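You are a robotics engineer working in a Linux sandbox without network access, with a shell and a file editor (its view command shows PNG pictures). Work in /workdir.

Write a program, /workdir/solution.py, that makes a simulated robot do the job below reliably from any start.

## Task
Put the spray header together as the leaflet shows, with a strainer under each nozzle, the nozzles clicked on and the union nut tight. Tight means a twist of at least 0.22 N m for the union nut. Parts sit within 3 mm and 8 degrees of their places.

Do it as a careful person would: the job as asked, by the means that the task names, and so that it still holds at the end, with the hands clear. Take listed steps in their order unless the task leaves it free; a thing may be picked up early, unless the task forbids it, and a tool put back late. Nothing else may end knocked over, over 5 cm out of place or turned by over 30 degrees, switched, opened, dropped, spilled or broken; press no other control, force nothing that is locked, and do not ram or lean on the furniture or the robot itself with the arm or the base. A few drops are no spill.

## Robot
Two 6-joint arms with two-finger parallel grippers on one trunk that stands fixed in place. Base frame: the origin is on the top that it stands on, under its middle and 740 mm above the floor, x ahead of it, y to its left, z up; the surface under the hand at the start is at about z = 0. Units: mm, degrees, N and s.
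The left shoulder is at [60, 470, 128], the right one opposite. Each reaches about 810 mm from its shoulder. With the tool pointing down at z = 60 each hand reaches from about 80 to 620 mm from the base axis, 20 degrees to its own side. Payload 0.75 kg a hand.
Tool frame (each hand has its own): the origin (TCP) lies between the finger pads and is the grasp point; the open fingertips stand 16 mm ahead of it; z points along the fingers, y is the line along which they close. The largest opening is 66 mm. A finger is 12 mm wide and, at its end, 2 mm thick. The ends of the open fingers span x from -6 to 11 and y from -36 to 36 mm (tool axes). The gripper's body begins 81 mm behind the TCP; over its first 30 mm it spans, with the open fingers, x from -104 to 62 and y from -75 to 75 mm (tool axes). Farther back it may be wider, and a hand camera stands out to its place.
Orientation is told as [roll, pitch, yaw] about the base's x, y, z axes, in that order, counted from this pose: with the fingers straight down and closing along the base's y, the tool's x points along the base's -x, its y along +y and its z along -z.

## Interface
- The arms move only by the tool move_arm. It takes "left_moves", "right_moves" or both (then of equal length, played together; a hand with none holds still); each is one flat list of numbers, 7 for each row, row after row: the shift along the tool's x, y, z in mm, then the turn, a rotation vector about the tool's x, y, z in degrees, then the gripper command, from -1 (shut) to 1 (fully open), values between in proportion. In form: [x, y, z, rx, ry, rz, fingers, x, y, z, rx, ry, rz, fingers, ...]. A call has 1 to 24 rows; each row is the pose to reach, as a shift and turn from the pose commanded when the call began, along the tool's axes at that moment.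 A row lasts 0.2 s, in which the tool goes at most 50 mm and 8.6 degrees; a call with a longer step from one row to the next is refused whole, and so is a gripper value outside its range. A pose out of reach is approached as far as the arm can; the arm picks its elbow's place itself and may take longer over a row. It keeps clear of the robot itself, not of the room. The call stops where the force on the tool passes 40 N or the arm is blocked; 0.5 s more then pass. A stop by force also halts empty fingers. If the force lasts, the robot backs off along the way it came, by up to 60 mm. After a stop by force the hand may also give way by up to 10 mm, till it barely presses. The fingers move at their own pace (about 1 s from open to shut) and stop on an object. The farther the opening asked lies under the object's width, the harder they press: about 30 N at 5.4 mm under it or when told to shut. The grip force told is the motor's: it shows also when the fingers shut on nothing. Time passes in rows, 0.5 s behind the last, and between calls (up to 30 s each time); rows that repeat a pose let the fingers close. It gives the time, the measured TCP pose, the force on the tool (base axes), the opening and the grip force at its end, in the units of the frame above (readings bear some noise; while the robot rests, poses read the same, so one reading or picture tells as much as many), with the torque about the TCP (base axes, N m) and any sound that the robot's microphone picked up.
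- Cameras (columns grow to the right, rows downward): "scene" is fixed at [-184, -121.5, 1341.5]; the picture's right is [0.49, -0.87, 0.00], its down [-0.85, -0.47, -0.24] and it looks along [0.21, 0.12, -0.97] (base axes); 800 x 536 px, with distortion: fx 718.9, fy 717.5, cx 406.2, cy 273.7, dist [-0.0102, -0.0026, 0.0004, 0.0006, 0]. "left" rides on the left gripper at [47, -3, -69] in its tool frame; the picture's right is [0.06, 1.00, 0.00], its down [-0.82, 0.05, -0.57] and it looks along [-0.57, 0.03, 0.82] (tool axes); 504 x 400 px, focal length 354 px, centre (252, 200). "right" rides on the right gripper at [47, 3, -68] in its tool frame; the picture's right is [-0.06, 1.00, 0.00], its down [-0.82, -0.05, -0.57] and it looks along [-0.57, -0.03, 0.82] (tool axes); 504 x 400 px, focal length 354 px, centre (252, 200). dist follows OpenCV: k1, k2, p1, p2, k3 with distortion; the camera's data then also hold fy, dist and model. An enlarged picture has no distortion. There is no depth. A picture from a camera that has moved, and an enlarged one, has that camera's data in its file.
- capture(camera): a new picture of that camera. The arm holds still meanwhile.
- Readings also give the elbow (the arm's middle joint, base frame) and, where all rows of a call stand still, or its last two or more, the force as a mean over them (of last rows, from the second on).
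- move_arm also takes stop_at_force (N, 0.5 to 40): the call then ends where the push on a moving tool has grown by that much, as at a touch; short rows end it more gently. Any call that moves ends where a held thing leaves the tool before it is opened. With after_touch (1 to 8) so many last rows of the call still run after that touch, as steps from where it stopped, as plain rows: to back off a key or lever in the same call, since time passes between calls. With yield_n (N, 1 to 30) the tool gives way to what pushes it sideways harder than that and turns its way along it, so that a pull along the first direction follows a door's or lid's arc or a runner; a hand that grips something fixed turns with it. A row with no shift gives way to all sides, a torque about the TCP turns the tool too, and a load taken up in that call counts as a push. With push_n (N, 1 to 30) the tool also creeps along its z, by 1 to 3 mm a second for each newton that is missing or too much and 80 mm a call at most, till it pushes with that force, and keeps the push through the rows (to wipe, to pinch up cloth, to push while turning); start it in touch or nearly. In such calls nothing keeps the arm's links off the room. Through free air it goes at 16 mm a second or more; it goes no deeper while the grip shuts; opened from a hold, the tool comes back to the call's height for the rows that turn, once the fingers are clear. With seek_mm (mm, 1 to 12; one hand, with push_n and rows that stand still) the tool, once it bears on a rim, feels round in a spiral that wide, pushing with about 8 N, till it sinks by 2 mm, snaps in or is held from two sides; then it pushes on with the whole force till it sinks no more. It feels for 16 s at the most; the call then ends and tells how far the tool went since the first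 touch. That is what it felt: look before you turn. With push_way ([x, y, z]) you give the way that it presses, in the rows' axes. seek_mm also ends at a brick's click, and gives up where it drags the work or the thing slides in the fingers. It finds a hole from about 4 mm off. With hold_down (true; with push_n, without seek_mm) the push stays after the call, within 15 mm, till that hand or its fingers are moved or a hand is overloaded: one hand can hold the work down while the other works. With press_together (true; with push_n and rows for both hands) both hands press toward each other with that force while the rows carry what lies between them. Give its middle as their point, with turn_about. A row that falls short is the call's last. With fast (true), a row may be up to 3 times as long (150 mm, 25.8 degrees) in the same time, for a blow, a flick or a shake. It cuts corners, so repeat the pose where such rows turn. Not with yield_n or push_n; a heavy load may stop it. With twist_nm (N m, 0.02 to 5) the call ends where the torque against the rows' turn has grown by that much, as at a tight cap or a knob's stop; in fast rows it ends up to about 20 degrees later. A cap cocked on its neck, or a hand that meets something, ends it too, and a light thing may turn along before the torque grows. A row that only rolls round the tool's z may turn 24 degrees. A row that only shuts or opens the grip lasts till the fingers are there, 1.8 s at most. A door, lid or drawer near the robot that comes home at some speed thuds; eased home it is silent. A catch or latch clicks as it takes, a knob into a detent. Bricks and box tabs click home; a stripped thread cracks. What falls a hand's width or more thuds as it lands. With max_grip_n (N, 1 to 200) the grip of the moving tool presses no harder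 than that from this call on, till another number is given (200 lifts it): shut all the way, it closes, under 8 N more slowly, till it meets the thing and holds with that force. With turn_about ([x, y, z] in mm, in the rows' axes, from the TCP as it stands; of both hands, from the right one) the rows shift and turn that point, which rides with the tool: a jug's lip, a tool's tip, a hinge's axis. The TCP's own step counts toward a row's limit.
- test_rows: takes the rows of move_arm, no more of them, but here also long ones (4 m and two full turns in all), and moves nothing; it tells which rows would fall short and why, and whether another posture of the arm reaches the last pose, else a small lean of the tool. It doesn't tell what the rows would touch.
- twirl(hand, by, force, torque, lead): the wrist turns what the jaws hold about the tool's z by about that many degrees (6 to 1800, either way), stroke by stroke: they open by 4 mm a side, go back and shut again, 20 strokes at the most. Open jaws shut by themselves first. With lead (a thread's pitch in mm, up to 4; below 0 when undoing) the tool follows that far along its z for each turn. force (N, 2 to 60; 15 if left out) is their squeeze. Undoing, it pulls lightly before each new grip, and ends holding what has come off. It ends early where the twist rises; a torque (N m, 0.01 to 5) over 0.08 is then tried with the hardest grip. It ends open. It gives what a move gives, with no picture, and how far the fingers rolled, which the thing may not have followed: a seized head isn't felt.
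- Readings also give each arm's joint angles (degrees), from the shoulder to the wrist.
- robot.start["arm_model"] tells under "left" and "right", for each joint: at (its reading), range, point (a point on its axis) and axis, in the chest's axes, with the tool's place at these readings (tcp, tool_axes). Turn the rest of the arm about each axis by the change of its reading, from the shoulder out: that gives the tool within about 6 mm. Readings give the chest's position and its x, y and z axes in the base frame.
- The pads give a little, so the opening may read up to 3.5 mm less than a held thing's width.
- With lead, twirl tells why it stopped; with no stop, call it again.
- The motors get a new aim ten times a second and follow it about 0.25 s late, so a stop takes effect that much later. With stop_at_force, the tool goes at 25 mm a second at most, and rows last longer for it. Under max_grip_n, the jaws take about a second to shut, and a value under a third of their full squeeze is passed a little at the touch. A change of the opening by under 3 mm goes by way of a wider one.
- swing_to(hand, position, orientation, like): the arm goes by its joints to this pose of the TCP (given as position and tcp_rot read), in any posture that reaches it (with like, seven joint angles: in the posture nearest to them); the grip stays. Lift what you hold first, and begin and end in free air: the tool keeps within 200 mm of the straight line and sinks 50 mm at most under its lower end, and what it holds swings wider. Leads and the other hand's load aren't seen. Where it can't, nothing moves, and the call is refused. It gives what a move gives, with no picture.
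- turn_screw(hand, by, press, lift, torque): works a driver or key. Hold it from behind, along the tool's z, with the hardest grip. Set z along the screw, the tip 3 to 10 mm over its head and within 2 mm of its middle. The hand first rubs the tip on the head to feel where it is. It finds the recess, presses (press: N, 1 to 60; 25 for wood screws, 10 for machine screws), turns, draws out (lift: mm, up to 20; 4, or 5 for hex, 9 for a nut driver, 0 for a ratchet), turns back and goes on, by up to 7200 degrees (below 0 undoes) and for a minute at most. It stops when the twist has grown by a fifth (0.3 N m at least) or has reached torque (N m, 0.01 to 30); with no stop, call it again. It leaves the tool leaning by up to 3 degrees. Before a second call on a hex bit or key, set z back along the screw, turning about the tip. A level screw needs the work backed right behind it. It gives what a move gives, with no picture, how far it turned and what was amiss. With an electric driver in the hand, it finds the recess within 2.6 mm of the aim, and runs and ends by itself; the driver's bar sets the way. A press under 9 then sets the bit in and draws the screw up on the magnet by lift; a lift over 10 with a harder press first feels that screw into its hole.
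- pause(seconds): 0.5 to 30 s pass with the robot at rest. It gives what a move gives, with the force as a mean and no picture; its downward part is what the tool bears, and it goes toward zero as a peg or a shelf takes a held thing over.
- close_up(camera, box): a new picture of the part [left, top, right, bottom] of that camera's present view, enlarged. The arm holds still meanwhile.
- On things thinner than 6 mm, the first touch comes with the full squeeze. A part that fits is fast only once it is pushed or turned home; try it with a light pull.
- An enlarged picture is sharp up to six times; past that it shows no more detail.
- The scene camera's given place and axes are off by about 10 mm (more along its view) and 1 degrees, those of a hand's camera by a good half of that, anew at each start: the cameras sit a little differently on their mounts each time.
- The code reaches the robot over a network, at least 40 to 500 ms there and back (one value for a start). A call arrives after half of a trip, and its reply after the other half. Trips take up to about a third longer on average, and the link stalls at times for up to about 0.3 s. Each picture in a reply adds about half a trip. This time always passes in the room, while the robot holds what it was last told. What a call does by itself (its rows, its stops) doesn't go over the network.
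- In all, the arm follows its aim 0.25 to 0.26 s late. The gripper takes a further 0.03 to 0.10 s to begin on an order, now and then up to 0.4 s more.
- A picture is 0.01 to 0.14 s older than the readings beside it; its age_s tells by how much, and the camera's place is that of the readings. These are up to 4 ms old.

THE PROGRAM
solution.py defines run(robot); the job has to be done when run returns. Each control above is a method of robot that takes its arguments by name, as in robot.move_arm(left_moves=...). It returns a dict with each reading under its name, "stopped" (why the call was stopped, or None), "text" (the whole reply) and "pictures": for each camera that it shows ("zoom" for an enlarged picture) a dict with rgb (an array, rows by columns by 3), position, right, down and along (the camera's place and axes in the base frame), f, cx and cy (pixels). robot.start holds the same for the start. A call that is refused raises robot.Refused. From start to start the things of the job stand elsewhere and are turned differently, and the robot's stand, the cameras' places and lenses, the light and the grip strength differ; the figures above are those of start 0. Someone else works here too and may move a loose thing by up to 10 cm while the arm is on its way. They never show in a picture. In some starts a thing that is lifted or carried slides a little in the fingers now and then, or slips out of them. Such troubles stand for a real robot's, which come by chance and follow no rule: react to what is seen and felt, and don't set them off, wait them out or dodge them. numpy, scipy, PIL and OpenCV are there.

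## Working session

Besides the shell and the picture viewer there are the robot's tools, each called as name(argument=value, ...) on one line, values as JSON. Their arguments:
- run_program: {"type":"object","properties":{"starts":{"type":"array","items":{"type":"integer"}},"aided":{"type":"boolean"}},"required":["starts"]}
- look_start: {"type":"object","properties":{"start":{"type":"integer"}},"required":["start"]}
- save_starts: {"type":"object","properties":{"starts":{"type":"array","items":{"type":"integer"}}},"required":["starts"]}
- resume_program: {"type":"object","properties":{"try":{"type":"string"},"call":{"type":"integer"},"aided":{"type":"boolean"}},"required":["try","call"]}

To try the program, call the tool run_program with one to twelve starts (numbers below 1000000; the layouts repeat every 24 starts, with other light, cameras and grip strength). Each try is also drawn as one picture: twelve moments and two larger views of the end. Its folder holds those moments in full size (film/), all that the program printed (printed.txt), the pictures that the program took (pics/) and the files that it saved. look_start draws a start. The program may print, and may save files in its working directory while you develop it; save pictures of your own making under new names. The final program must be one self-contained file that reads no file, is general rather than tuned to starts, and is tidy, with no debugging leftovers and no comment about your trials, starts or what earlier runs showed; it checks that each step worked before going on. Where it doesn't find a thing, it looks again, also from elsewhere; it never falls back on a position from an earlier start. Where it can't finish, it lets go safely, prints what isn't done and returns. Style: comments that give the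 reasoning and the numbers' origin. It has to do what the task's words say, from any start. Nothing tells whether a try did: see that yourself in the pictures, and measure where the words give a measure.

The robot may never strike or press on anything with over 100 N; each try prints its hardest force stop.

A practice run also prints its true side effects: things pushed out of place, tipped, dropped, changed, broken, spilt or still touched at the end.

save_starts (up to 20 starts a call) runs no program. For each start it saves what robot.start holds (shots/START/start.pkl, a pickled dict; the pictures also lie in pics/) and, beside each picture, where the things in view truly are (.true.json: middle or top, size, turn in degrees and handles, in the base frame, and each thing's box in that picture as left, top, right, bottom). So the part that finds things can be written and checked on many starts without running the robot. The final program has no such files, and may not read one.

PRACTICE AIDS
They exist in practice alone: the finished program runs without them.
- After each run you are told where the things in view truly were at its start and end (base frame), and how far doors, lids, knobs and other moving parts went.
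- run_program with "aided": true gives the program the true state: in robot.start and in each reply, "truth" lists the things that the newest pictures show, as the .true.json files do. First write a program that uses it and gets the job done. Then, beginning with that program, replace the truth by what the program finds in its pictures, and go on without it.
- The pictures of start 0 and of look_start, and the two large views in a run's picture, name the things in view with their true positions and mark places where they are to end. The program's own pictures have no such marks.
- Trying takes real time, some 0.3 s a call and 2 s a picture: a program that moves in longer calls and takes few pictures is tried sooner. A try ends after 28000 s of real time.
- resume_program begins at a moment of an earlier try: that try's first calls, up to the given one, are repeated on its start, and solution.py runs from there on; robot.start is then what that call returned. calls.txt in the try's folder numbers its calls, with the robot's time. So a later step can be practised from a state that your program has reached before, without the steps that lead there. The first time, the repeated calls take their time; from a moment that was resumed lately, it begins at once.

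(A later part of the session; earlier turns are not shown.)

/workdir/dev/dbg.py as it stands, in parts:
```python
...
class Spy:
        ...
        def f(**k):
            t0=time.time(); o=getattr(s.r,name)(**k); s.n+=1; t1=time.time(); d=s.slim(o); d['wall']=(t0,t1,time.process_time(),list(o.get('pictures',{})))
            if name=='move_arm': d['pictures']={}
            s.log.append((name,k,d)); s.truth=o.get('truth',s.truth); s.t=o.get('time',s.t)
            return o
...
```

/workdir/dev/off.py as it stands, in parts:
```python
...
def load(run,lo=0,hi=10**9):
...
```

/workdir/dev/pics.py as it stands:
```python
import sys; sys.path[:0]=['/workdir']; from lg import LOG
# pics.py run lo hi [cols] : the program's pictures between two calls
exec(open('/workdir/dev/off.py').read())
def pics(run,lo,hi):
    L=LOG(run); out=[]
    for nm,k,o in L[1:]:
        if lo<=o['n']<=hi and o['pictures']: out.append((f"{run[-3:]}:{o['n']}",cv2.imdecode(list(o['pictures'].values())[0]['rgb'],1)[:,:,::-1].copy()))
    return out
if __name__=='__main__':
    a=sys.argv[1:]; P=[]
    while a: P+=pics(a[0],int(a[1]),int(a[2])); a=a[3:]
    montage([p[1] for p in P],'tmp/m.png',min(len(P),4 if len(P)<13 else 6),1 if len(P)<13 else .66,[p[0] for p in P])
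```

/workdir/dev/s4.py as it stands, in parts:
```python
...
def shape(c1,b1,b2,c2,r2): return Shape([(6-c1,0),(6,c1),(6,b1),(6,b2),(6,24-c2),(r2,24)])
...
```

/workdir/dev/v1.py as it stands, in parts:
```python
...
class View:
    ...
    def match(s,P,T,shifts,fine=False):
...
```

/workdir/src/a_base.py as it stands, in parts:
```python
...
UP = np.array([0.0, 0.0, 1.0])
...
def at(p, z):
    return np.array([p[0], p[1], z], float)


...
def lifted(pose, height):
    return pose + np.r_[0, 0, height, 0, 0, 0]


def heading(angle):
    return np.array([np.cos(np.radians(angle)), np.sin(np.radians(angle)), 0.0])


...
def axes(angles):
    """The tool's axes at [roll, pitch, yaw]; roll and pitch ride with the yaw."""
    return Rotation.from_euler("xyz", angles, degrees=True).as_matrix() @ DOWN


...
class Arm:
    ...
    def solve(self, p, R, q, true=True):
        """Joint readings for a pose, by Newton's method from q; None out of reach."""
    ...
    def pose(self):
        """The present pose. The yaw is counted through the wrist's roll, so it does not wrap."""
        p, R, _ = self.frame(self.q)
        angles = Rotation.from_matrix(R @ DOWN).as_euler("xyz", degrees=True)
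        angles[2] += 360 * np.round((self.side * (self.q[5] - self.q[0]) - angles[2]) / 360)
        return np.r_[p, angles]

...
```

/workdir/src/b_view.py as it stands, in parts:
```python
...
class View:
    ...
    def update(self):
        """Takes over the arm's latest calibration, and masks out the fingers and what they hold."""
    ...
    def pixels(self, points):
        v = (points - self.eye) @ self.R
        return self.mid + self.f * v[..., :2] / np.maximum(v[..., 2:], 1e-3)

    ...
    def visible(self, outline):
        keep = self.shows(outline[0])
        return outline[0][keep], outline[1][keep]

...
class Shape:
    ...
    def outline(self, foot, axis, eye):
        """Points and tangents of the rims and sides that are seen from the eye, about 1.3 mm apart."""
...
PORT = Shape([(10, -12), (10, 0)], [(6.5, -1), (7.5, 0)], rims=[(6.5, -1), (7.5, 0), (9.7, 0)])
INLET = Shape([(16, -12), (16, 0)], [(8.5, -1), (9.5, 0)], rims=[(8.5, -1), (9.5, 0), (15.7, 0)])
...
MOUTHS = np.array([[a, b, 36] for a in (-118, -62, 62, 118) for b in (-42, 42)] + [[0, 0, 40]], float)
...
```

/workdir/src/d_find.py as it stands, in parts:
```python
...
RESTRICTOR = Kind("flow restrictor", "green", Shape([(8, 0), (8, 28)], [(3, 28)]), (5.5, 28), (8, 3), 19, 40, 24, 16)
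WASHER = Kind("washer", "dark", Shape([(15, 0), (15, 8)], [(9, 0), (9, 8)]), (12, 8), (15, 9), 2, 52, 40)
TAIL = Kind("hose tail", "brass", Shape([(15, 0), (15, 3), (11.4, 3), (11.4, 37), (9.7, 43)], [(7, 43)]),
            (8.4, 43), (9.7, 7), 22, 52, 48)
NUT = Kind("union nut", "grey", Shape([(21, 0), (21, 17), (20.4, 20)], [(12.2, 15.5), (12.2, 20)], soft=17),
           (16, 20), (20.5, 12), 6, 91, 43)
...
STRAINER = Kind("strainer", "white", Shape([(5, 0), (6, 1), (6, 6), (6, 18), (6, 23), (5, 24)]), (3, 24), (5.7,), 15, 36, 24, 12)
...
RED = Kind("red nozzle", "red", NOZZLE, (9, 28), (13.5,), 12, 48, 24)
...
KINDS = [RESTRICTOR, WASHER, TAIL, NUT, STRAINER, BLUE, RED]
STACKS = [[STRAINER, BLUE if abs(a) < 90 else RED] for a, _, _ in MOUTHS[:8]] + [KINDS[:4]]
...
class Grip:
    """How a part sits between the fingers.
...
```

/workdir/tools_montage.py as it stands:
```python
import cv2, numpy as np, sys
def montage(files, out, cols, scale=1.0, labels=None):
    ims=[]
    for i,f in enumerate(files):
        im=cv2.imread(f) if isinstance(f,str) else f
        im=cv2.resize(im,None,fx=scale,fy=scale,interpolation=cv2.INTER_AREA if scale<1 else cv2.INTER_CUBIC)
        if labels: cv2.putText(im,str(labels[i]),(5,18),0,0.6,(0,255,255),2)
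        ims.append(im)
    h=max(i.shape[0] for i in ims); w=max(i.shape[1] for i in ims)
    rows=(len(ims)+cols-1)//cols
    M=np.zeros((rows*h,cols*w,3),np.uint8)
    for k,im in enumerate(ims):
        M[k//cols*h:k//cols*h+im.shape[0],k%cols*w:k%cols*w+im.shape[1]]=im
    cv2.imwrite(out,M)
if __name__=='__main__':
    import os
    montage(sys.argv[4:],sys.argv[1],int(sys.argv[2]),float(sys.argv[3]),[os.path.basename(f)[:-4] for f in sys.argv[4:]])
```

```bash
cd /workdir; for s in 2 26 5 29 53 19 43 20; do echo == $s; grep -E "cam|PART| M (0|12|22|30) (19|55)|Trace" runs/036_start$s/notes.txt | cut -d' ' -f3- | cut -c1-120; done; grep -h found runs/036*/notes.txt | awk '{print}' | python3 -c "
import sys,re
for l in sys.stdin:
    m=re.search(r'found (.*?) \[(.*?)\] (\S+) (.*)',l)
    if float(m[3])<0.75 or m[4]=='[]': print(m[1],m[2],m[3],m[4])
"
```

```text
== 2
cam [ 1.47  0.71 -2.48 -3.89 -1.43  0.72] [-1.49 -1.75 -0.87 -0.    0.03  0.42]
PART [ 79.5  347.13   4.  ] 124.5 -80.99
M 0 19 [-26. -21. -18. -19. -24. -29. -33.]
M 0 55 [-12.  -9.  -5.  -6. -10. -16. -19.]
M 12 19 [-11.  -7.  -2.  -4.  -8. -14. -19.]
M 12 55 [ -9.  -5.  -1.  -0.  -2.  -6. -10.]
M 22 19 [-7. -3.  1.  2. -0. -2. -5.]
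M 22 55 [-8. -4. -2.  1. -2. -4. -5.]
M 30 19 [-4. -1.  5.  4.  1. -0. -2.]
M 30 55 [-9. -4. -0.  1. -1. -2. -4.]
== 26
cam [ 1.43  1.04 -1.95 -3.64 -2.02  0.46] [  2.71  -4.9  -10.77   0.43   0.39   0.09]
PART [ 78.57 346.06   4.  ] 125.24 -81.43
M 0 19 [-29. -24. -20. -21. -25. -30. -34.]
M 0 55 [-15. -12.  -8.  -7. -11. -16. -20.]
M 12 19 [-13.  -9.  -4.  -5.  -9. -14. -19.]
M 12 55 [-11.  -7.  -4.  -2.  -5.  -8. -12.]
M 22 19 [-9. -5. -2.  0. -2. -5. -7.]
M 22 55 [-11.  -7.  -3.  -1.  -4.  -6.  -8.]
M 30 19 [-8. -4. -1.  1.  0. -2. -5.]
M 30 55 [-10.  -6.  -4.  -1.  -2.  -5.  -7.]
== 5
cam [-0.79 -0.36 -0.17 -1.23  1.24  0.25] [ 0.85 -4.01 -0.6  -0.36 -0.09  0.49]
PART [137.23 384.2    4.  ] 115.45 -48.08
M 0 19 [-14.  -8. -10. -15. -19. -23. -28.]
M 0 55 [  1.   4.   1.  -2.  -6. -10. -13.]
M 12 19 [  3.   7.   4.  -1.  -4.  -8. -12.]
M 12 55 [ 5.  7.  5.  2. -1. -4. -7.]
M 22 19 [10. 11.  8.  6.  3.  0. -4.]
M 22 55 [ 5.  8.  4.  2. -1. -4. -7.]
M 30 19 [13. 13. 10.  8.  6.  2. -1.]
M 30 55 [ 6.  7.  4.  2. -1. -4. -7.]
== 29
cam [-0.4  -0.27 -0.04 -1.29  1.76  0.72] [-1.88 -1.87  6.51 -0.25 -0.01  0.78]
PART [136.48 384.67   4.  ] 114.66 -48.16
M 0 19 [-12.  -7. -10. -15. -18. -23. -26.]
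M 0 55 [  2.   6.   2.  -2.  -5.  -9. -12.]
M 12 19 [  5.   7.   4.  -1.  -4.  -8. -12.]
M 12 55 [ 8.  8.  6.  3. -0. -3. -6.]
M 22 19 [13. 13. 10.  7.  5.  1. -1.]
M 22 55 [ 8.  8.  6.  3. -0. -3. -6.]
M 30 19 [16. 15. 13. 10.  7.  5.  1.]
M 30 55 [ 8.  8.  5.  3. -0. -3. -6.]
== 53
cam [-0.82 -0.78  0.63 -1.25  1.    0.28] [ 1.14 -4.17 -1.06  0.76  0.03 -0.46]
PART [137.3  385.05   4.  ] 114.85 -47.63
M 0 19 [-11.  -5.  -8. -14. -17. -21. -25.]
M 0 55 [  1.   7.   3.  -1.  -5.  -9. -12.]
M 12 19 [  5.   8.   6.   1.  -2.  -6. -11.]
M 12 55 [ 6.  8.  7.  4. -0. -3. -6.]
M 22 19 [12. 13. 10.  7.  5.  2. -2.]
M 22 55 [ 7.  9.  6.  4. -0. -2. -6.]
M 30 19 [15. 15. 12.  9.  8.  5.  1.]
M 30 55 [ 7.  9.  6.  4. -0. -2. -5.]
== 19
cam [-0.24  1.14 -1.02 -0.91  1.23 -3.86] [ 0.1  -0.99  4.88 -0.49 -0.15  0.56]
PART [ 94.98 350.72   4.  ] 124.37 -73.71
M 0 19 [-13. -10.  -8. -11. -16. -21. -26.]
M 0 55 [  0.   3.   7.   3.  -1.  -5. -10.]
M 12 19 [  1.   4.   7.   4.  -1.  -6. -11.]
M 12 55 [ 7. 11. 11.  8.  5.  1. -3.]
M 22 19 [10. 14. 14. 12.  8.  5.  2.]
M 22 55 [ 7. 10. 11.  8.  5.  2. -1.]
M 30 19 [13. 16. 16. 13.  9.  6.  4.]
M 30 55 [ 6. 10. 11.  8.  5.  2. -1.]
== 43
cam [-0.24  0.37 -0.6  -0.91  1.22 -3.88] [ 5.47 -0.3  -1.81 -0.39  0.7  -0.53]
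PART [ 94.18 352.23   4.  ] 122.8 -73.89
M 0 19 [-11.  -8.  -6. -10. -14. -19. -24.]
M 0 55 [ 2.  6.  8.  5.  1. -4. -8.]
M 12 19 [ 3.  7.  9.  5.  1. -4. -9.]
M 12 55 [ 9. 12. 13. 10.  6.  3. -1.]
M 22 19 [13. 16. 16. 14.  9.  7.  3.]
M 22 55 [ 8. 12. 13.  9.  7.  4.  2.]
M 30 19 [15. 18. 18. 16. 12.  8.  6.]
M 30 55 [ 8. 12. 13. 10.  7.  4.  2.]
== 20
cam [-0.67 -0.08 -0.81 -0.8   1.4  -0.08] [-8.32 -1.05  3.85  0.65 -0.34 -0.06]
PART [ 98.39 352.06   4.  ] 124.06 -72.07
M 0 19 [-17. -13.  -9.  -9. -14. -18. -23.]
M 0 55 [-3.  1.  5.  4.  0. -3. -8.]
M 12 19 [-3.  1.  5.  5.  1. -3. -8.]
M 12 55 [ 4.  8. 11.  8.  6.  3. -1.]
M 22 19 [ 7. 11. 14. 13.  8.  6.  2.]
M 22 55 [ 5.  8. 11.  8.  6.  3. -1.]
M 30 19 [ 9. 13. 17. 15. 12.  8.  4.]
M 30 55 [ 5.  8. 11.  8.  6.  3.  0.]
union nut 282.24 -11.44   0.   0.74 []
blue nozzle 218.42 -99.51   0.   0.85 []
red nozzle  121.51 -171.11    0.   0.9 []
red nozzle  272.79 -118.86    0.   0.87 []
blue nozzle  169.97 -284.46    0.   0.91 []
union nut 318.83 -38.65   0.   0.72 []
washer 295.06 102.37   0.   0.72 [('sealing washer', [285.0, 107.0, 4.0])]
blue nozzle  302.56 -184.95    0.   0.83 []
red nozzle  236.98 -142.3     0.   0.88 []
red nozzle  119.1  -200.99    0.   0.87 []
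strainer 171.62 310.79   4.   0.74 [('jet strainer', [160.0, 312.0, 16.0])]
strainer  79.5  347.13   4.   0.73 [('jet strainer', [68.0, 346.0, 16.0])]
strainer  83.44 302.84   4.   0.72 [('jet strainer', [72.0, 302.0, 16.0])]
strainer 127.48 306.78   4.   0.72 [('jet strainer', [116.0, 307.0, 16.0])]
strainer  38.18 297.64   4.   0.69 [('jet strainer', [29.0, 297.0, 16.0])]
strainer  34.96 342.41   4.   0.66 [('jet strainer', [24.0, 341.0, 16.0])]
blue nozzle  226.39 -289.45    0.   0.81 []
union nut 346.38  21.47   0.   0.76 []
blue nozzle  179.81 -280.91    0.   0.84 []
blue nozzle  355.96 -182.77    0.   0.83 []
red nozzle  157.79 -193.97    0.   0.91 []
red nozzle 308.18 -69.73   0.   0.85 []
strainer 134.48 328.02   4.   0.68 [('jet strainer', [135.0, 328.0, 16.0])]
strainer 109.21 290.75   4.   0.73 [('jet strainer', [111.0, 291.0, 16.0])]
strainer 170.12 303.22   4.   0.73 [('jet strainer', [172.0, 303.0, 16.0])]
union nut 315.81 -38.05   0.   0.79 []
blue nozzle  225.48 -290.27    0.   0.83 []
blue nozzle  300.81 -182.8     0.   0.86 []
red nozzle  117.74 -199.72    0.   0.89 []
red nozzle  235.61 -141.01    0.   0.84 []
strainer  38.47 297.46   4.   0.69 [('jet strainer', [29.0, 297.0, 16.0])]
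strainer  34.53 341.86   4.   0.69 [('jet strainer', [24.0, 341.0, 16.0])]
strainer 121.88 350.89   4.   0.73 [('jet strainer', [111.0, 351.0, 16.0])]
union nut 345.67 -55.55   0.   0.76 []
blue nozzle  338.47 -197.73    0.   0.88 []
blue nozzle  254.28 -226.25    0.   0.9 []
red nozzle 266.61 -89.81   0.   0.89 []
red nozzle  144.4  -183.37    0.   0.9 []
strainer 173.94 334.75   4.   0.73 [('jet strainer', [178.0, 332.0, 16.0])]
union nut 281.67  -8.69   0.   0.75 []
strainer 231.01 323.94   4.   0.0 [('jet strainer', [234.0, 325.0, 16.0])]
blue nozzle 216.29 -97.79   0.   0.85 []
red nozzle  120.11 -168.93    0.   0.9 []
red nozzle  270.09 -116.96    0.   0.85 []
blue nozzle  170.12 -283.      0.   0.91 []
union nut 348.27 -55.59   0.   0.75 []
blue nozzle  341.7  -197.95    0.   0.84 []
blue nozzle  257.34 -226.68    0.   0.88 []
red nozzle  147.   -183.84    0.   0.89 []
red nozzle 269.46 -89.71   0.   0.89 []
strainer 131.19 340.24   4.   0.74 [('jet strainer', [135.0, 339.0, 16.0])]
strainer 174.84 334.21   4.   0.0 [('jet strainer', [178.0, 332.0, 16.0])]
blue nozzle  258.34 -225.42    0.   0.87 []
blue nozzle  342.89 -196.71    0.   0.86 []
red nozzle 270.19 -88.42   0.   0.88 []
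red nozzle  147.92 -182.46    0.   0.86 []
union nut 325.07 154.38   0.   0.21 []
strainer 174.79 335.55   4.   0.74 [('jet strainer', [178.0, 332.0, 16.0])]
union nut 348.96 -52.25   0.   0.81 []
```

```bash
cd /workdir && export OMP_NUM_THREADS=1 OPENBLAS_NUM_THREADS=1; grep -A8 "pick union" runs/032_start7/notes.txt | cut -c1-200; grep -A8 "pick union" runs/032_start11/notes.txt | cut -c1-200; rm -f tmp/m.png; python3 dev/pics.py 032_start7 210 224 032_start11 159 173 032_start5 164 175
```

```text
[210 374] pick union nut left 0 [273.41  34.06   6.     0.     0.   -33.93] 0.71 [-0.69  0.62  0.  ]
[216 386]   grip 42.3 [-0.04 -0.13 -0.65  0.2   0.06]
[218 389] fit 8 0 [167.48  80.7   48.35   0.     0.   -74.57] 0.0 [ 0.61 -1.14  0.  ]
[218 389] TROUBLE the place for the union nut is not where it was []
[220 391] put [300.  60.   0.] [300.01  59.96   5.35   0.     0.   -74.67] False
[222 393] put [300. 100.   0.] [300.01  99.96   5.35   0.     0.   -72.04] False
[224 396] put [280.  20.   0.] [280.03  19.98   5.35   0.     0.   -33.96] False
[226 399] put [300. 140.   0.] [300.01 139.96   5.35   0.     0.   -68.99] False
[228 401] put [320.  20.   0.] [320.    19.96   5.35   0.     0.   -89.99] False
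[159 312] pick union nut left -12 [323.02 -20.41   6.     0.   -12.   -31.79] 0.71 [ 5.55 10.27  0.  ]
[165 322]   grip 42.8 [-0.51 -0.83 -0.99 -0.16 -0.02]
[167 327] fit 8 0 [198.96  59.43  48.01   0.   -12.   -71.29] 0.0 [ 0.49 -0.38  0.  ]
[167 327] TROUBLE the place for the union nut is not where it was []
[169 330] put [320.  60.   0.] [320.01  60.     5.01   0.   -12.   -27.61] False
[171 333] put [320.  20.   0.] [320.01  19.99   5.01   0.   -12.   -29.97] False
[173 336] put [320. 100.   0.] [320.01  99.99   5.01   0.   -12.   -39.89] False
[175 341] put [80. 80.  0.] [  79.99   79.99    5.01    0.    -12.   -132.05] False
[177 344] put [320. -20.   0.] [ 320.    -20.01    5.01    0.    -12.   -107.04] False
```

View /workdir/tmp/m.png

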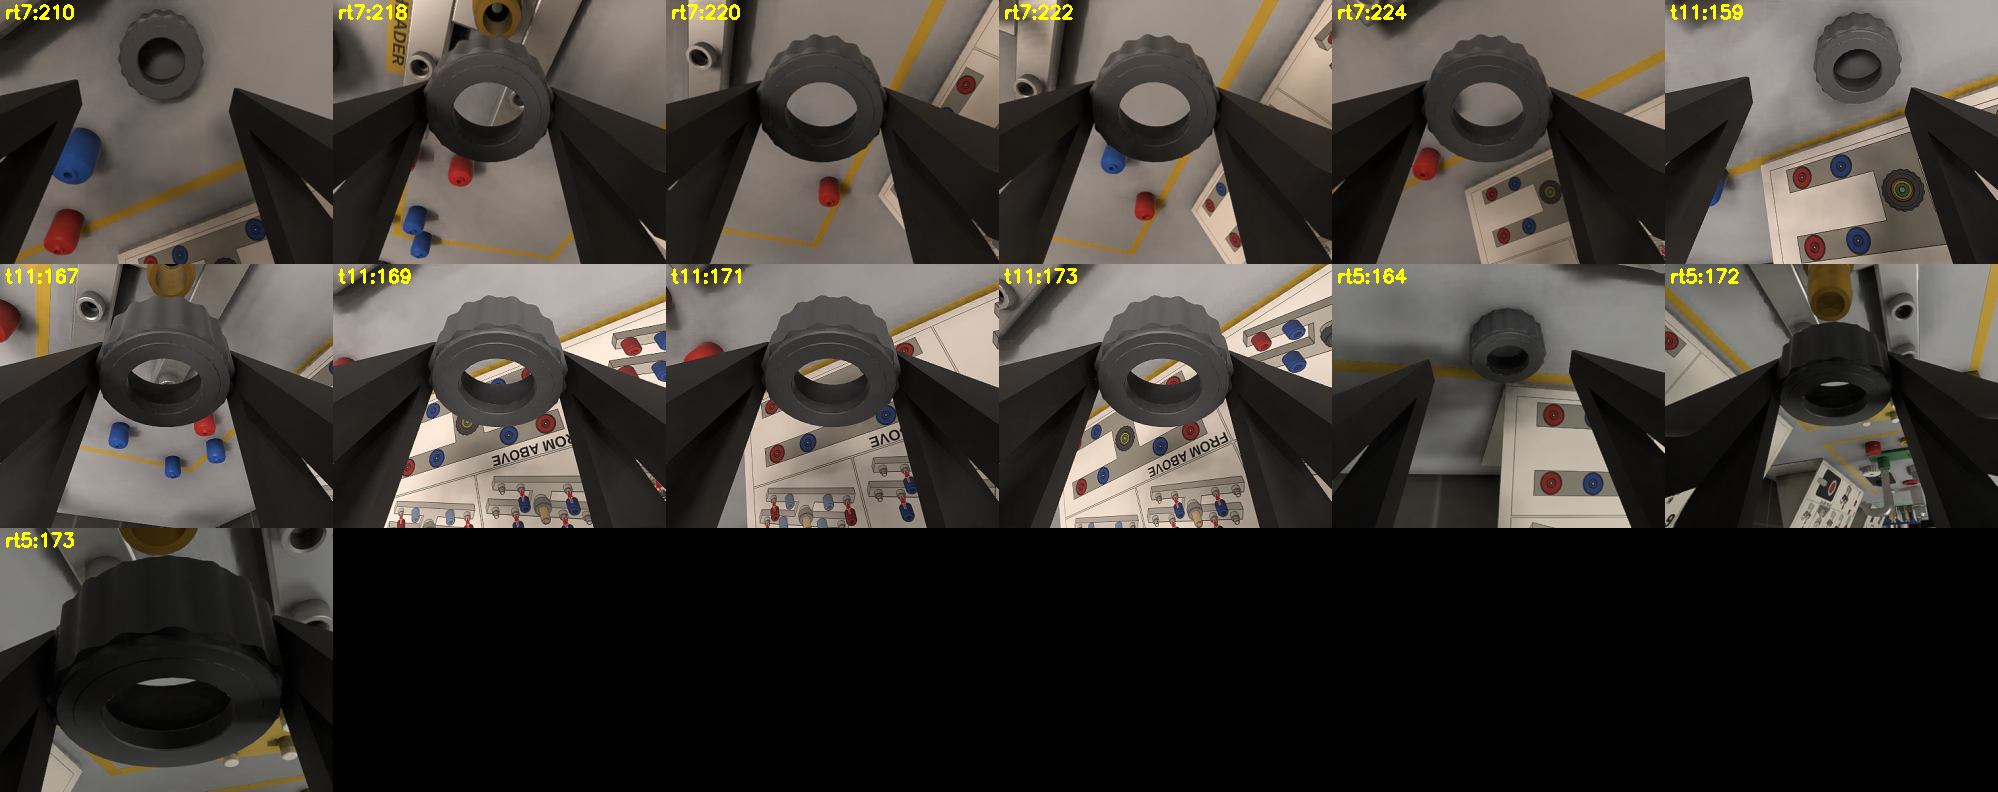

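```bash
cd /workdir && python3 - <<'E'
import re,glob
for run in sorted(glob.glob('runs/032*')):
    L=open(run+'/notes.txt').read().split('\n'); print(run)
    cur=None
    for l in L:
        m=re.match(r'\[(\d+) \d+\] pick (\w+) nozzle (left|right) (\S+)',l)
        if m: cur=f'{m[1]:>5} {m[3][0]} {m[4]:>4}'
        elif ' pick ' in l: cur=None
        if cur is None: continue
        m=re.match(r'\[\d+ \d+\] fit (\d) (\d) \[(.*?)\] (\S+)',l)
        if m: p=[float(x) for x in m[3].split()]; sh=470 if cur.split()[1]=='l' else -470; cur+=f' k{m[1]} r{((p[0]-60)**2+(p[1]-sh)**2)**.5:.0f} {m[4]}'
        m=re.match(r'\[\d+ \d+\]   held \[.*?\] \S+ (\S+) \[.*?\] \[(.*?)\]',l)
        if m: x=[float(v) for v in m[2].split()]; cur+=f' h[{x[0]:.1f},{x[2]:.0f},{x[3]:.0f}]'
        m=re.match(r'\[\d+ \d+\]   over \[(.*?)\]',l)
        if m: x=[float(v) for v in m[1].split()]; cur+=f' o[{x[0]:.1f},{x[1]:.1f}]'
        m=re.match(r'\[\d+ \d+\]   (seat|sought|fitted) (\S+) (.*)',l)
        if m:
            t=re.search(r"\], (\d+), \[([\d.]+)",m[3]); cur+=f" | {m[1][:4]} {float(m[2]):.1f}{'*' if 'True' in m[3] else ''}"+(f" (t{t[1]} z{t[2][:-2]})" if t else '')
            if m[1]=='fitted': print(cur); cur=None
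        if cur and 'TROUBLE' in l:
            if 'seat' in cur: print(cur,l[:70])
            cur=None
E
```

```text
runs/032_start0
  465 r   22 k5 r617 0.92 h[0.4,-1,0] o[-0.1,-1.9] | seat 7.5 (t0 z0) | seat 0.6* (t0 z0) | fitt 0.9 (t0 z0)
  496 r  -22 k4 r611 0.64 h[-0.5,-2,1] o[0.5,-1.8] | seat 6.8 (t2 z30) | seat -4.0* (t2 z24) | fitt 0.8 (t2 z24)
  528 r    0 k3 r492 0.88 h[0.1,-1,1] o[-0.2,-0.5] | seat 8.4 (t3 z32) | seat -0.9* (t3 z24) | fitt 0.8 (t3 z24)
  559 r    0 k2 r486 0.92 h[-0.1,-2,0] o[-0.3,-0.6] | seat 7.0 (t3 z24) | seat -2.1* (t3 z24) | fitt 0.9 (t3 z24)
  592 l  -22 k7 r317 0.86 h[1.3,-3,1] o[0.1,0.1] | seat 8.0 (t2 z24) | seat 0.8* (t2 z24) | fitt 0.8 (t2 z24)
  623 l  -22 k6 r383 0.8 h[0.1,-3,1] o[0.6,0.2] | seat 6.6 (t2 z24) | seat -1.6* (t2 z24) | fitt 0.8 (t2 z24)
  646 r    0 k1 r436 0.93 h[-0.1,-1,0] o[-0.1,-1.2] | seat 6.9 (t0 z31) | seat -1.6* (t1 z25) | fitt 0.8 (t1 z24)
  674 r    0 k0 r431 0.92 h[-0.0,-1,0] o[-1.5,0.9] | seat 6.3 (t1 z30) | seat -1.1* (t3 z24) | fitt 0.8 (t3 z24)
runs/032_start1
  463 l  -12 k4 r337 0.89 h[0.4,-2,1] o[1.1,-0.8] | seat 7.8 (t5 z30) | seat 1.6* (t5 z24) | fitt 0.7 (t5 z24)
  554 l    0 k5 r323 0.9 h[-0.0,-1,0] o[0.0,-0.0] | seat 7.5 (t5 z24) | seat 0.7* (t5 z24) | fitt 0.9 (t5 z24)
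  584 r    0 k2 r537 0.78 h[-1.5,-1,0] o[-0.8,-0.5] | seat 7.8 (t5 z24) | seat -2.9* (t5 z24) | fitt 0.9 (t5 z24)
  613 r    0 k3 r508 0.93 h[-0.6,-2,-0] o[-0.7,-0.9] | seat 5.5 (t0 z29) | seat -4.3* (t5 z24) | fitt 0.8 (t5 z24)
  645 l   22 k6 r284 0.92 h[0.7,-2,1] o[1.1,0.8] | seat 6.5 (t1 z30) | seat 0.1* (t0 z24) | fitt 0.9 (t0 z24)
  676 l   22 k7 r267 0.94 h[0.8,-5,-1] o[-0.2,1.1] | seat 11.5 (t0 z24) | seat 4.7 (t0 z24) | fitt 0.8 (t0 z24)
  716 r    0 k0 r487 0.89 h[0.1,-0,1] o[0.1,-1.2] | seat 8.0 (t1 z32) | seat -3.2* (t1 z24) | fitt 0.9 (t1 z24)
  744 r    0 k1 r454 0.92 h[-0.3,-2,0] o[-0.7,0.2] | seat 7.3 (t4 z24) | seat -2.1* (t4 z24) | fitt 0.8 (t4 z24)
runs/032_start10
  490 r    0 k4 r488 0.85 h[-0.9,-0,0] o[-0.9,0.9] | seat 8.6 (t0 z31) | seat 0.4* (t1 z24) | fitt 0.9 (t1 z24)
  522 r   12 k5 r449 0.92 h[0.1,-1,0] o[0.2,-0.3] | seat 7.4 (t1 z24) | seat -2.5* (t1 z24) | fitt 0.9 (t1 z24)
  552 r    0 k2 r385 0.86 h[-0.5,-0,1] o[-1.0,-2.1] | seat 7.8 (t0 z31) | seat -1.6* (t2 z24) | fitt 0.9 (t1 z24)
  581 r    0 k3 r337 0.91 h[-0.2,-1,0] o[-0.1,-0.1] | seat 8.6 (t1 z24) | seat -1.2* (t1 z24) | fitt 0.9 (t1 z24)
  612 r    0 k6 r535 0.85 h[-0.3,-1,-0] o[-0.0,-0.3] | seat 8.0 (t1 z30) | seat -0.4* (t1 z24) | fitt 0.9 (t1 z24)
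  644 r    0 k7 r502 0.9 h[-0.2,-1,0] o[-1.4,-2.4] | seat 7.3 (t0 z30) | seat -1.6* (t0 z24) | fitt 0.9 (t0 z24)
  674 r    0 k0 r346 0.89 h[-0.3,-1,0] o[0.6,0.2] | seat 6.2 (t1 z24) | seat -0.3* (t1 z24) | fitt 0.8 (t1 z24)
  703 r    0 k1 r291 0.9 h[-0.7,-0,0] o[-1.0,1.6] | seat 8.8 (t1 z24) | seat -0.1* (t1 z24) | fitt 0.9 (t1 z24)
runs/032_start11
runs/032_start12
  452 r  -22 k2 r614 0.77 h[-0.2,-1,1] o[-0.7,-0.4] | seat 6.7 (t0 z0) | seat 0.8* (t0 z0) | fitt 0.8 (t0 z0)
  482 r  -22 k3 r625 0.8 h[0.1,-2,1] o[0.6,0.1] | seat 5.6 (t2 z28) | seat 0.4* (t3 z24) | fitt 0.8 (t3 z24)
  513 r    0 k4 r490 0.88 h[-0.2,-1,1] o[0.8,-0.9] | seat 7.7 (t0 z0) | seat 1.0* (t0 z0) | fitt 0.9 (t0 z0)
  542 r    0 k5 r505 0.91 h[-0.7,-1,1] o[-1.4,-0.7] | seat 8.8 (t2 z31) | seat 1.3* (t3 z24) | fitt 0.8 (t3 z24)
  576 l   12 k0 r288 0.93 h[0.4,-2,1] o[0.4,0.5] | seat 8.6 (t1 z32) | seat 0.3* (t1 z24) | fitt 0.9 (t0 z24)
  607 l  -22 k1 r331 0.86 h[0.7,-1,1] o[0.4,-0.8] | seat 12.3 (t1 z35) | seat 9.6 (t24 z23) | fitt 0.6 (t22 z24)
runs/032_start2
runs/032_start3
  454 r  -12 k5 r573 0.8 h[-0.6,-1,1] o[0.8,-1.2] | seat 8.3 (t0 z33) | seat -3.4* (t2 z24) | fitt 0.8 (t2 z24)
  483 r  -12 k4 r583 0.86 h[0.0,-2,1] o[0.3,0.0] | seat 12.1 (t2 z24) | seat -1.6* (t1 z24) | fitt 0.7 (t1 z24)
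  556 r    0 k3 r450 0.85 h[-0.2,-2,0] o[0.5,0.5] | seat 12.5 (t1 z36) | seat 1.2* (t7 z23) | fitt 0.8 (t6 z23)
  588 r    0 k2 r461 0.92 h[1.2,-2,0] o[-1.1,-2.6] | seat 7.2 (t6 z24) | seat -4.1* (t6 z24) | fitt 0.8 (t6 z24)
  618 l    0 k7 r349 0.91 h[-0.1,0,1] o[-0.6,2.0] | seat 7.2 (t1 z31) | seat 1.0* (t1 z25) | fitt 0.9 (t1 z25)
  644 l  -12 k6 r400 0.85 h[-0.6,0,0] o[1.1,-1.0] | seat 7.9 (t1 z25) | seat 0.7* (t1 z25) | fitt 0.8 (t1 z25)
  673 r    0 k1 r391 0.88 h[-0.5,-1,1] o[-0.1,-2.4] | seat 7.4 (t1 z31) | seat -0.4* (t1 z25) | fitt 0.9 (t1 z25)
  700 r    0 k0 r408 0.9 h[0.7,-2,0] o[1.1,0.1] | seat 7.7 (t0 z25) | seat -2.0* (t0 z25) | fitt 0.8 (t0 z25)
runs/032_start4
  479 r    0 k3 r449 0.91 h[-0.2,-0,1] o[0.0,0.6] | seat 8.1 (t0 z0) | seat -2.0* (t0 z0) | fitt 0.9 (t0 z0)
  510 r    0 k2 r400 0.86 h[-0.7,-0,1] o[0.3,-0.1] | seat 7.0 (t1 z29) | seat 1.9* (t2 z24) | fitt 0.8 (t2 z24)
  542 r    0 k5 r365 0.89 h[-0.8,0,1] o[-0.9,-0.2] | seat 6.8 (t1 z30) | seat 0.8* (t1 z24) | fitt 0.9 (t1 z24)
  571 r    0 k4 r301 0.9 h[-1.3,0,1] o[0.6,0.1] | seat 6.4 (t1 z24) | seat 1.0* (t1 z24) | fitt 0.8 (t1 z24)
  600 r    0 k1 r491 0.87 h[-1.6,-1,2] o[-0.5,-0.7] | seat 8.3 (t2 z24) | seat -0.7* (t2 z24) | fitt 0.9 (t2 z24)
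  627 r    0 k0 r448 0.89 h[-0.8,0,1] o[0.4,-0.5] | seat 8.7 (t1 z30) | seat 2.0* (t1 z24) | fitt 0.9 (t1 z24)
  655 r    0 k7 r334 0.93 h[-0.4,-0,1] o[0.1,0.3] | seat 7.3 (t1 z24) | seat -1.6* (t1 z24) | fitt 0.9 (t1 z24)
  685 r    0 k6 r264 0.92 h[-0.7,-0,1] o[0.3,1.7] | seat 7.0 (t1 z30) | seat 1.5* (t1 z25) | fitt 0.9 (t1 z25)
runs/032_start5
runs/032_start6
  570 l    0 k5 r317 0.89 h[3.2,-4,1] o[-0.4,0.5] | seat 8.1 (t0 z0) | seat 0.3* (t0 z0) | fitt 0.9 (t0 z0)
  622 l    0 k4 r365 0.92 h[0.2,-4,2] o[0.4,0.4] | seat 6.7 (t1 z30) | seat -0.7* (t1 z24) | fitt 0.8 (t1 z24)
  711 r    0 k3 r538 0.7 h[0.1,-1,1] o[0.8,0.2] | seat 6.7 (t0 z0) | seat -3.7* (t0 z0) | fitt 0.9 (t0 z0)
  743 r  -12 k2 r555 0.66 h[-1.7,1,1] o[-0.4,0.8] | seat 12.2 (t1 z36) | seat 4.2 (t18 z23) | fitt 0.6 (t10 z27)
  792 l    0 k7 r271 0.9 h[1.4,-4,1] o[-1.7,2.6] | seat 12.3 (t1 z36) | seat -0.1* (t6 z24) | fitt 0.8 (t5 z24)
  818 l  -22 k6 r322 0.86 h[0.7,-6,2] o[1.1,-0.3] | seat 12.2 (t1 z36) | seat 2.9 (t21 z23) [844 1366] TROUBLE the left hand was stopped: stopped in row 1 (left h
runs/032_start7
runs/032_start9
  528 r  -12 k4 r582 0.87 h[0.8,-2,1] o[1.1,-0.3] | seat 6.3 (t1 z31) | seat -7.6* (t0 z24) | fitt 0.9 (t0 z24)
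  564 r   12 k5 r545 0.95 h[1.5,-1,0] o[0.5,-0.5] | seat 7.8 (t0 z24) | seat -2.8* (t0 z24) | fitt 0.9 (t0 z24)
  597 r    0 k2 r478 0.86 h[0.5,-2,1] o[-0.5,-0.3] | seat 8.4 (t0 z24) | seat -0.3* (t0 z24) | fitt 0.9 (t0 z24)
  674 r    0 k3 r431 0.87 h[0.9,-3,1] o[0.2,0.4] | seat 8.5 (t5 z31) | seat -1.4* (t3 z24) | fitt 0.9 (t3 z24)
  705 r  -22 k6 r630 0.69 h[1.5,-2,1] o[0.1,-0.7] | seat 8.5 (t1 z33) | seat -0.3* (t0 z25) | fitt 0.9 (t0 z25)
  738 r  -22 k7 r599 0.81 h[0.3,-0,1] o[-0.2,1.1] | seat 5.2 (t0 z25) | seat -5.8* (t0 z25) | fitt 0.8 (t0 z25)
  767 r    0 k0 r433 0.88 h[0.6,-1,0] o[0.9,-0.9] | seat 8.8 (t0 z33) | seat -0.5* (t2 z24) | fitt 0.9 (t2 z24)
  795 r    0 k1 r384 0.87 h[0.7,-2,1] o[-0.8,0.0] | seat 8.9 (t2 z24) | seat -2.5* (t2 z24) | fitt 0.9 (t2 z24)
```

```bash
cd /workdir && for s in 1 3 9; do echo == $s; grep -B7 -A3 TROUBLE runs/032_start$s/notes.txt | grep -v -E "found|inspect" | cut -c1-230; done; grep -h "inspect 8" runs/032*/notes.txt | cut -c1-100 | awk '{$1="";$2="";print}' | sort | uniq | head -70 | column -c 200; for s in 0 1 3 4 6 9 10 12; do echo == $s; grep -E "pull|stroke" runs/032_start$s/notes.txt | awk '{printf "%s ", $3=="pull" ? $4 : "| "$4"("$5")"} END {print ""}'; done
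```

```text
== 1
[477 750]   over [ 1.07 -0.75 28.69 -0.01 -0.3 ] [('blue nozzle', [209.0, 166.0, 69.0], 1, [52.0, 85.0], 113.0)]
[483 758]   seat 7.82 False [('blue nozzle', [207.0, 166.0, 48.0], 5, [30.0, 66.0], 113.0)]
[489 766]   seat 1.63 True [('blue nozzle', [207.0, 166.0, 42.0], 5, [24.0, 59.0], 113.0)]
[492 769]   fitted 0.7 [('blue nozzle', [207.0, 166.0, 42.0], 5, [24.0, 59.0], 113.0)]
[495 778] pick blue nozzle right -22 [ 259.29 -232.68   12.      0.    -22.     49.96] 0.86 [1.88 1.93 0.  ]
[502 787]   grip 26.1 [ 0.47  0.57 -0.18 -0.18 -0.1 ]
[505 793] fit 5 0 [120.45 153.87  35.82   0.   -22.    99.44] 0.0 [0.42 1.55 0.  ]
[505 793] TROUBLE the place for the blue nozzle is not where it was []
[507 798] put [ 60. 100.   0.] [ 59.26 100.2   11.82   0.   -22.   164.99] False
[509 799] put [ 60. 140.   0.] [ 59.34 140.38  11.82   0.   -22.   149.99] True
[510 799]   held [ 5.13  0.   10.67] -22 0.85 [0.85 0.85 0.85 0.85 0.85] [-0.95 -0.03  0.67  0.45]
== 3
[492 762]   held [2.15 0.   8.96] -12 0.86 [0.85 0.85 0.86 0.85 0.85] [ 0.01 -0.07 -1.7   1.35]
[495 766]   over [ 0.29  0.04 25.26  0.08  0.09] [('blue nozzle', [169.0, 89.0, 41.0], 2, [24.0, 58.0], 73.0)]
[497 769]   seat 12.07 False [('blue nozzle', [169.0, 89.0, 41.0], 2, [24.0, 58.0], 73.0)]
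[514 789]   seat -1.64 True [('blue nozzle', [168.0, 89.0, 41.0], 1, [24.0, 58.0], 73.0)]
[517 792]   fitted 0.72 [('blue nozzle', [168.0, 89.0, 41.0], 1, [24.0, 58.0], 73.0)]
[519 797] pick blue nozzle right 0 [ 235.13 -230.06   12.      0.      0.     68.89] 0.89 [-1.35  2.38  0.  ]
[526 806]   grip 0.0 [-0.25 -0.76 -1.75 -0.06  0.03]
[526 806] TROUBLE the blue nozzle was not gripped []
== 9
[432 862] pick strainer left -12 [ 97.62 281.87  19.     0.   -12.   -93.67] 0.87 [-4.18  5.33  0.  ]
[438 872]   grip 10.8 [ 0.35 -0.54 -1.51  0.11  0.09]
[441 878] fit 0 0 [243.83 -77.64  37.49   0.   -12.   -71.44] 0.84 [0.69 0.1  0.  ]
[442 878]   held [ 3.29 -0.   13.09] -12 0.8 [0.8 0.8 0.8 0.8 0.8] [ 0.64  0.01 -2.54  0.02]
[444 883]   over [-1.01  1.26 15.29 -0.13  1.27] [('jet strainer', [246.0, -74.0, 51.0], 1, [39.0, 63.0], 131.0)]
[448 889]   seat 1.85 False [('jet strainer', [247.0, -76.0, 38.0], 0, [26.0, 50.0], 130.0)]
[451 892]   fitted 0.44 [('jet strainer', [247.0, -76.0, 36.0], 0, [24.0, 48.0], 132.0)]
[451 892] TROUBLE the strainer did not stay in its place []
--
[606 1200] fit 2 0 [228.71 -23.01  33.97   0.     0.    99.32] 0.86 [-0.36 -0.77  0.  ]
[607 1200]   held [-0.22  0.    9.97] 0 0.82 [0.82 0.82 0.82 0.4  0.82] [ 0.45  0.56 -2.34  0.74]
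[610 1206]   over [-0.53 -0.3  27.19  0.18  0.32] [('blue nozzle', [196.0, 97.0, 41.0], 0, [24.0, 57.0], 85.0)]
[615 1214]   seat 8.4 False [('blue nozzle', [196.0, 97.0, 41.0], 0, [24.0, 57.0], 85.0)]
[621 1223]   seat -0.26 True [('blue nozzle', [196.0, 97.0, 41.0], 0, [24.0, 57.0], 85.0)]
[624 1227]   fitted 0.86 [('blue nozzle', [196.0, 97.0, 41.0], 0, [24.0, 57.0], 85.0)]
[626 1232] pick blue nozzle right 0 [ 257.13 -312.06   12.      0.      0.     38.67] 0.0 [  9.13 -11.2    0.  ]
[626 1232] TROUBLE the blue nozzle is not at [ 257. -312.] []
== 0
| 274.22(0.0) | 274.22(0.08) | 274.14(0.08) | 273.21(0.24) | 8.33(-0.31) 0.1 0.56 
== 1
| 274.78(0.04) | 274.58(0.02) | 274.48(0.06) | 271.78(-0.1) 0.35 0.48 0.54 
== 3
| 274.16(0.06) | 274.07(0.0) | 273.97(0.04) | 272.48(0.03) 0.35 0.43 0.5 0.65 
== 4
| 274.53(0.04) | 274.23(0.1) | 274.52(0.05) | 273.1(0.27) | 9.96(-0.21) 0.25 0.54 
== 6
| 274.39(0.09) | 274.53(0.08) | 274.51(0.01) | 273.83(0.15) | 12.63(-0.29) 0.14 0.49 0.62 
== 9
| 274.72(0.04) | 274.22(0.04) | 274.24(0.07) | 271.44(-0.22) 0.18 0.35 0.42 0.53 
== 10
| 274.63(0.1) | 274.33(0.07) | 274.54(0.1) | 273.29(0.21) | 9.67(-0.38) 0.02 0.57 
== 12
| 274.2(0.09) | 274.2(0.11) | 274.79(0.01) | 271.79(-0.25) 0.21 0.4 0.54 bash: column: command not found
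```

```bash
cd /workdir && export OMP_NUM_THREADS=1 OPENBLAS_NUM_THREADS=1; cat > dev/wv.py <<'E'
exec(open('/workdir/dev/off.py').read())
arms,V,L=load('032_start11',159,168)
a=arms['left']; v=V[-1]
def sim(kind,slant,along,side,up=35):
    g=Grip(kind,slant); k=8 if kind in KINDS[:4] else 0; m=np.array([200,150,MOUTHS[k,2]])
    home=g.pose(at(m,kind.seat),UP,-65)
    w=lifted(home,kind.meets-kind.seat+up); w[:3]+=along*heading(-65)+side*heading(25)
    v.q=a.solve(w[:3],axes(w[3:]),v.q); v.grip=g; v.width=kind.width-1.5; v.update()
    lv=STACKS[k].index(kind) if kind in STACKS[k] else 1
    if lv==0: sh,f=(INLET if k==8 else PORT),m
    else: b=STACKS[k][lv-1]; sh,f=b.upper,at(m,b.seat)
    o=sh.outline(f,UP,v.eye); top=v.pixels(f+sh.height*UP)
    return len(v.visible(o)[0])/len(o[0]),top
for kind in (RESTRICTOR,WASHER,TAIL,NUT,STRAINER,RED):
    print(kind.name)
    for slant in (-22,-12,0,12,22):
        al=kind.shape.radius+1+.75*slant
        print(f'  {slant:4}',' '.join('%.2f(%3d)'%(s,t[1]) for s,t in (sim(kind,slant,al+d,0) for d in (-12,-8,-4,0,4,8))),' | ',' '.join('%.2f(%3d,%3d)'%(s,*t) for s,t in (sim(kind,slant,al+d,sd) for d,sd in ((-8,20),(-8,30),(-8,40),(-16,40)))))
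E
python3 dev/wv.py
```

```text
flow restrictor
   -22 0.56( 69) 0.65( 59) 0.73( 49) 0.78( 39) 0.77( 28) 0.65( 16)  |  0.92(195, 55) 1.00(167, 53) 1.00(139, 51) 1.00(143, 70)
   -12 0.58( 78) 0.66( 67) 0.73( 57) 0.80( 45) 0.82( 33) 0.70( 21)  |  0.93(195, 63) 1.00(167, 61) 1.00(139, 59) 1.00(142, 80)
     0 0.61( 86) 0.70( 75) 0.78( 63) 0.92( 51) 0.85( 39) 0.77( 26)  |  0.94(195, 71) 1.00(167, 69) 1.00(139, 67) 1.00(142, 89)
    12 0.65( 92) 0.75( 81) 0.88( 69) 0.94( 57) 0.94( 45) 0.88( 33)  |  0.91(196, 77) 1.00(168, 75) 1.00(141, 73) 0.92(142, 95)
    22 0.63( 97) 0.75( 86) 0.91( 75) 0.96( 64) 1.00( 52) 0.93( 41)  |  0.91(196, 82) 1.00(169, 80) 1.00(143, 79) 0.90(143,101)
washer
   -22 0.59( 84) 0.83( 73) 0.93( 62) 1.00( 51) 1.00( 38) 0.91( 25)  |  1.00(188, 69) 1.00(156, 67) 1.00(124, 64) 1.00(130, 85)
   -12 0.45( 84) 0.67( 72) 0.88( 60) 1.00( 47) 1.00( 33) 0.81( 18)  |  1.00(187, 67) 1.00(155, 65) 1.00(123, 63) 1.00(127, 86)
     0 0.46( 80) 0.65( 67) 0.86( 54) 1.00( 40) 0.88( 25) 0.66( 10)  |  1.00(188, 63) 1.00(155, 60) 1.00(123, 58) 1.00(126, 84)
    12 0.47( 75) 0.73( 62) 0.88( 48) 1.00( 34) 0.82( 20) 0.60(  5)  |  1.00(189, 57) 1.00(157, 55) 1.00(125, 53) 1.00(126, 79)
    22 0.45( 72) 0.77( 59) 0.92( 46) 1.00( 33) 0.86( 19) 0.66(  6)  |  1.00(190, 55) 1.00(159, 52) 1.00(128, 50) 1.00(128, 76)
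hose tail
   -22 0.39( 40) 0.39( 30) 0.36( 19) 0.32(  7) 0.29( -4) 0.20(-17)  |  0.56(196, 26) 0.64(168, 23) 0.64(139, 21) 0.91(143, 42)
   -12 0.48( 51) 0.45( 40) 0.46( 28) 0.41( 16) 0.38(  4) 0.33( -9)  |  0.64(197, 35) 0.73(168, 33) 0.76(140, 31) 1.00(144, 53)
     0 0.53( 61) 0.63( 50) 0.56( 38) 0.56( 26) 0.51( 14) 0.45(  0)  |  0.80(197, 46) 0.89(170, 44) 0.86(142, 42) 1.00(144, 64)
    12 0.53( 71) 0.65( 60) 0.76( 48) 0.83( 37) 0.79( 25) 0.67( 13)  |  0.87(198, 56) 1.00(171, 54) 1.00(145, 52) 1.00(146, 74)
    22 0.52( 80) 0.62( 69) 0.74( 58) 0.86( 47) 0.93( 36) 0.87( 25)  |  0.84(199, 65) 1.00(173, 63) 1.00(147, 62) 1.00(147, 83)
union nut
   -22 0.35( 60) 0.37( 49) 0.34( 37) 0.30( 24) 0.24( 10) 0.18( -3)  |  0.41(188, 44) 0.50(155, 41) 0.49(122, 39) 0.64(128, 62)
   -12 0.41( 60) 0.40( 47) 0.32( 34) 0.26( 20) 0.25(  6) 0.18( -9)  |  0.46(188, 43) 0.58(155, 40) 0.57(122, 38) 0.74(127, 63)
     0 0.52( 57) 0.50( 44) 0.38( 30) 0.30( 16) 0.32(  0) 0.24(-14)  |  0.51(189, 39) 0.69(156, 37) 0.68(124, 34) 0.92(127, 61)
    12 0.45( 55) 0.50( 42) 0.46( 28) 0.48( 14) 0.58(  0) 0.60(-15)  |  0.61(191, 37) 0.73(159, 34) 0.89(127, 32) 0.82(129, 59)
    22 0.13( 55) 0.23( 42) 0.27( 29) 0.27( 16) 0.39(  3) 0.46(-10)  |  0.36(193, 38) 0.59(162, 35) 0.80(132, 33) 0.67(132, 59)
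strainer
   -22 0.59( 80) 0.73( 71) 0.93( 61) 1.00( 51) 1.00( 40) 0.97( 29)  |  1.00(195, 67) 1.00(166, 65) 1.00(138, 63) 1.00(142, 82)
   -12 0.58( 88) 0.71( 78) 0.88( 67) 1.00( 56) 1.00( 44) 1.00( 32)  |  1.00(194, 74) 1.00(166, 72) 1.00(137, 70) 1.00(141, 90)
     0 0.62( 94) 0.73( 83) 0.94( 72) 1.00( 60) 1.00( 48) 1.00( 35)  |  1.00(194, 79) 1.00(165, 77) 1.00(137, 75) 1.00(139, 98)
    12 0.67( 99) 0.81( 87) 1.00( 76) 1.00( 64) 1.00( 51) 1.00( 39)  |  1.00(194, 83) 1.00(166, 81) 1.00(138, 79) 1.00(139,102)
    22 0.69(102) 0.93( 91) 1.00( 79) 1.00( 68) 1.00( 56) 1.00( 44)  |  1.00(195, 87) 1.00(167, 85) 1.00(140, 83) 1.00(140,106)
red nozzle
   -22 0.48( 67) 0.70( 57) 0.86( 46) 1.00( 34) 0.90( 22) 0.48(  9)  |  1.00(192, 52) 1.00(162, 50) 1.00(131, 48) 1.00(136, 68)
   -12 0.33( 72) 0.66( 60) 0.83( 48) 1.00( 36) 0.92( 23) 0.53(  9)  |  1.00(192, 56) 1.00(161, 54) 1.00(131, 51) 1.00(135, 74)
     0 0.45( 74) 0.69( 62) 0.89( 50) 1.00( 37) 1.00( 23) 0.57(  9)  |  1.00(192, 58) 1.00(162, 56) 1.00(132, 54) 1.00(135, 78)
    12 0.56( 76) 0.75( 64) 1.00( 51) 1.00( 39) 1.00( 25) 0.78( 12)  |  1.00(193, 60) 1.00(164, 58) 1.00(134, 56) 1.00(135, 80)
    22 0.27( 78) 0.48( 67) 0.85( 55) 1.00( 43) 1.00( 30) 1.00( 18)  |  1.00(194, 63) 1.00(166, 61) 1.00(137, 58) 1.00(137, 82)
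```

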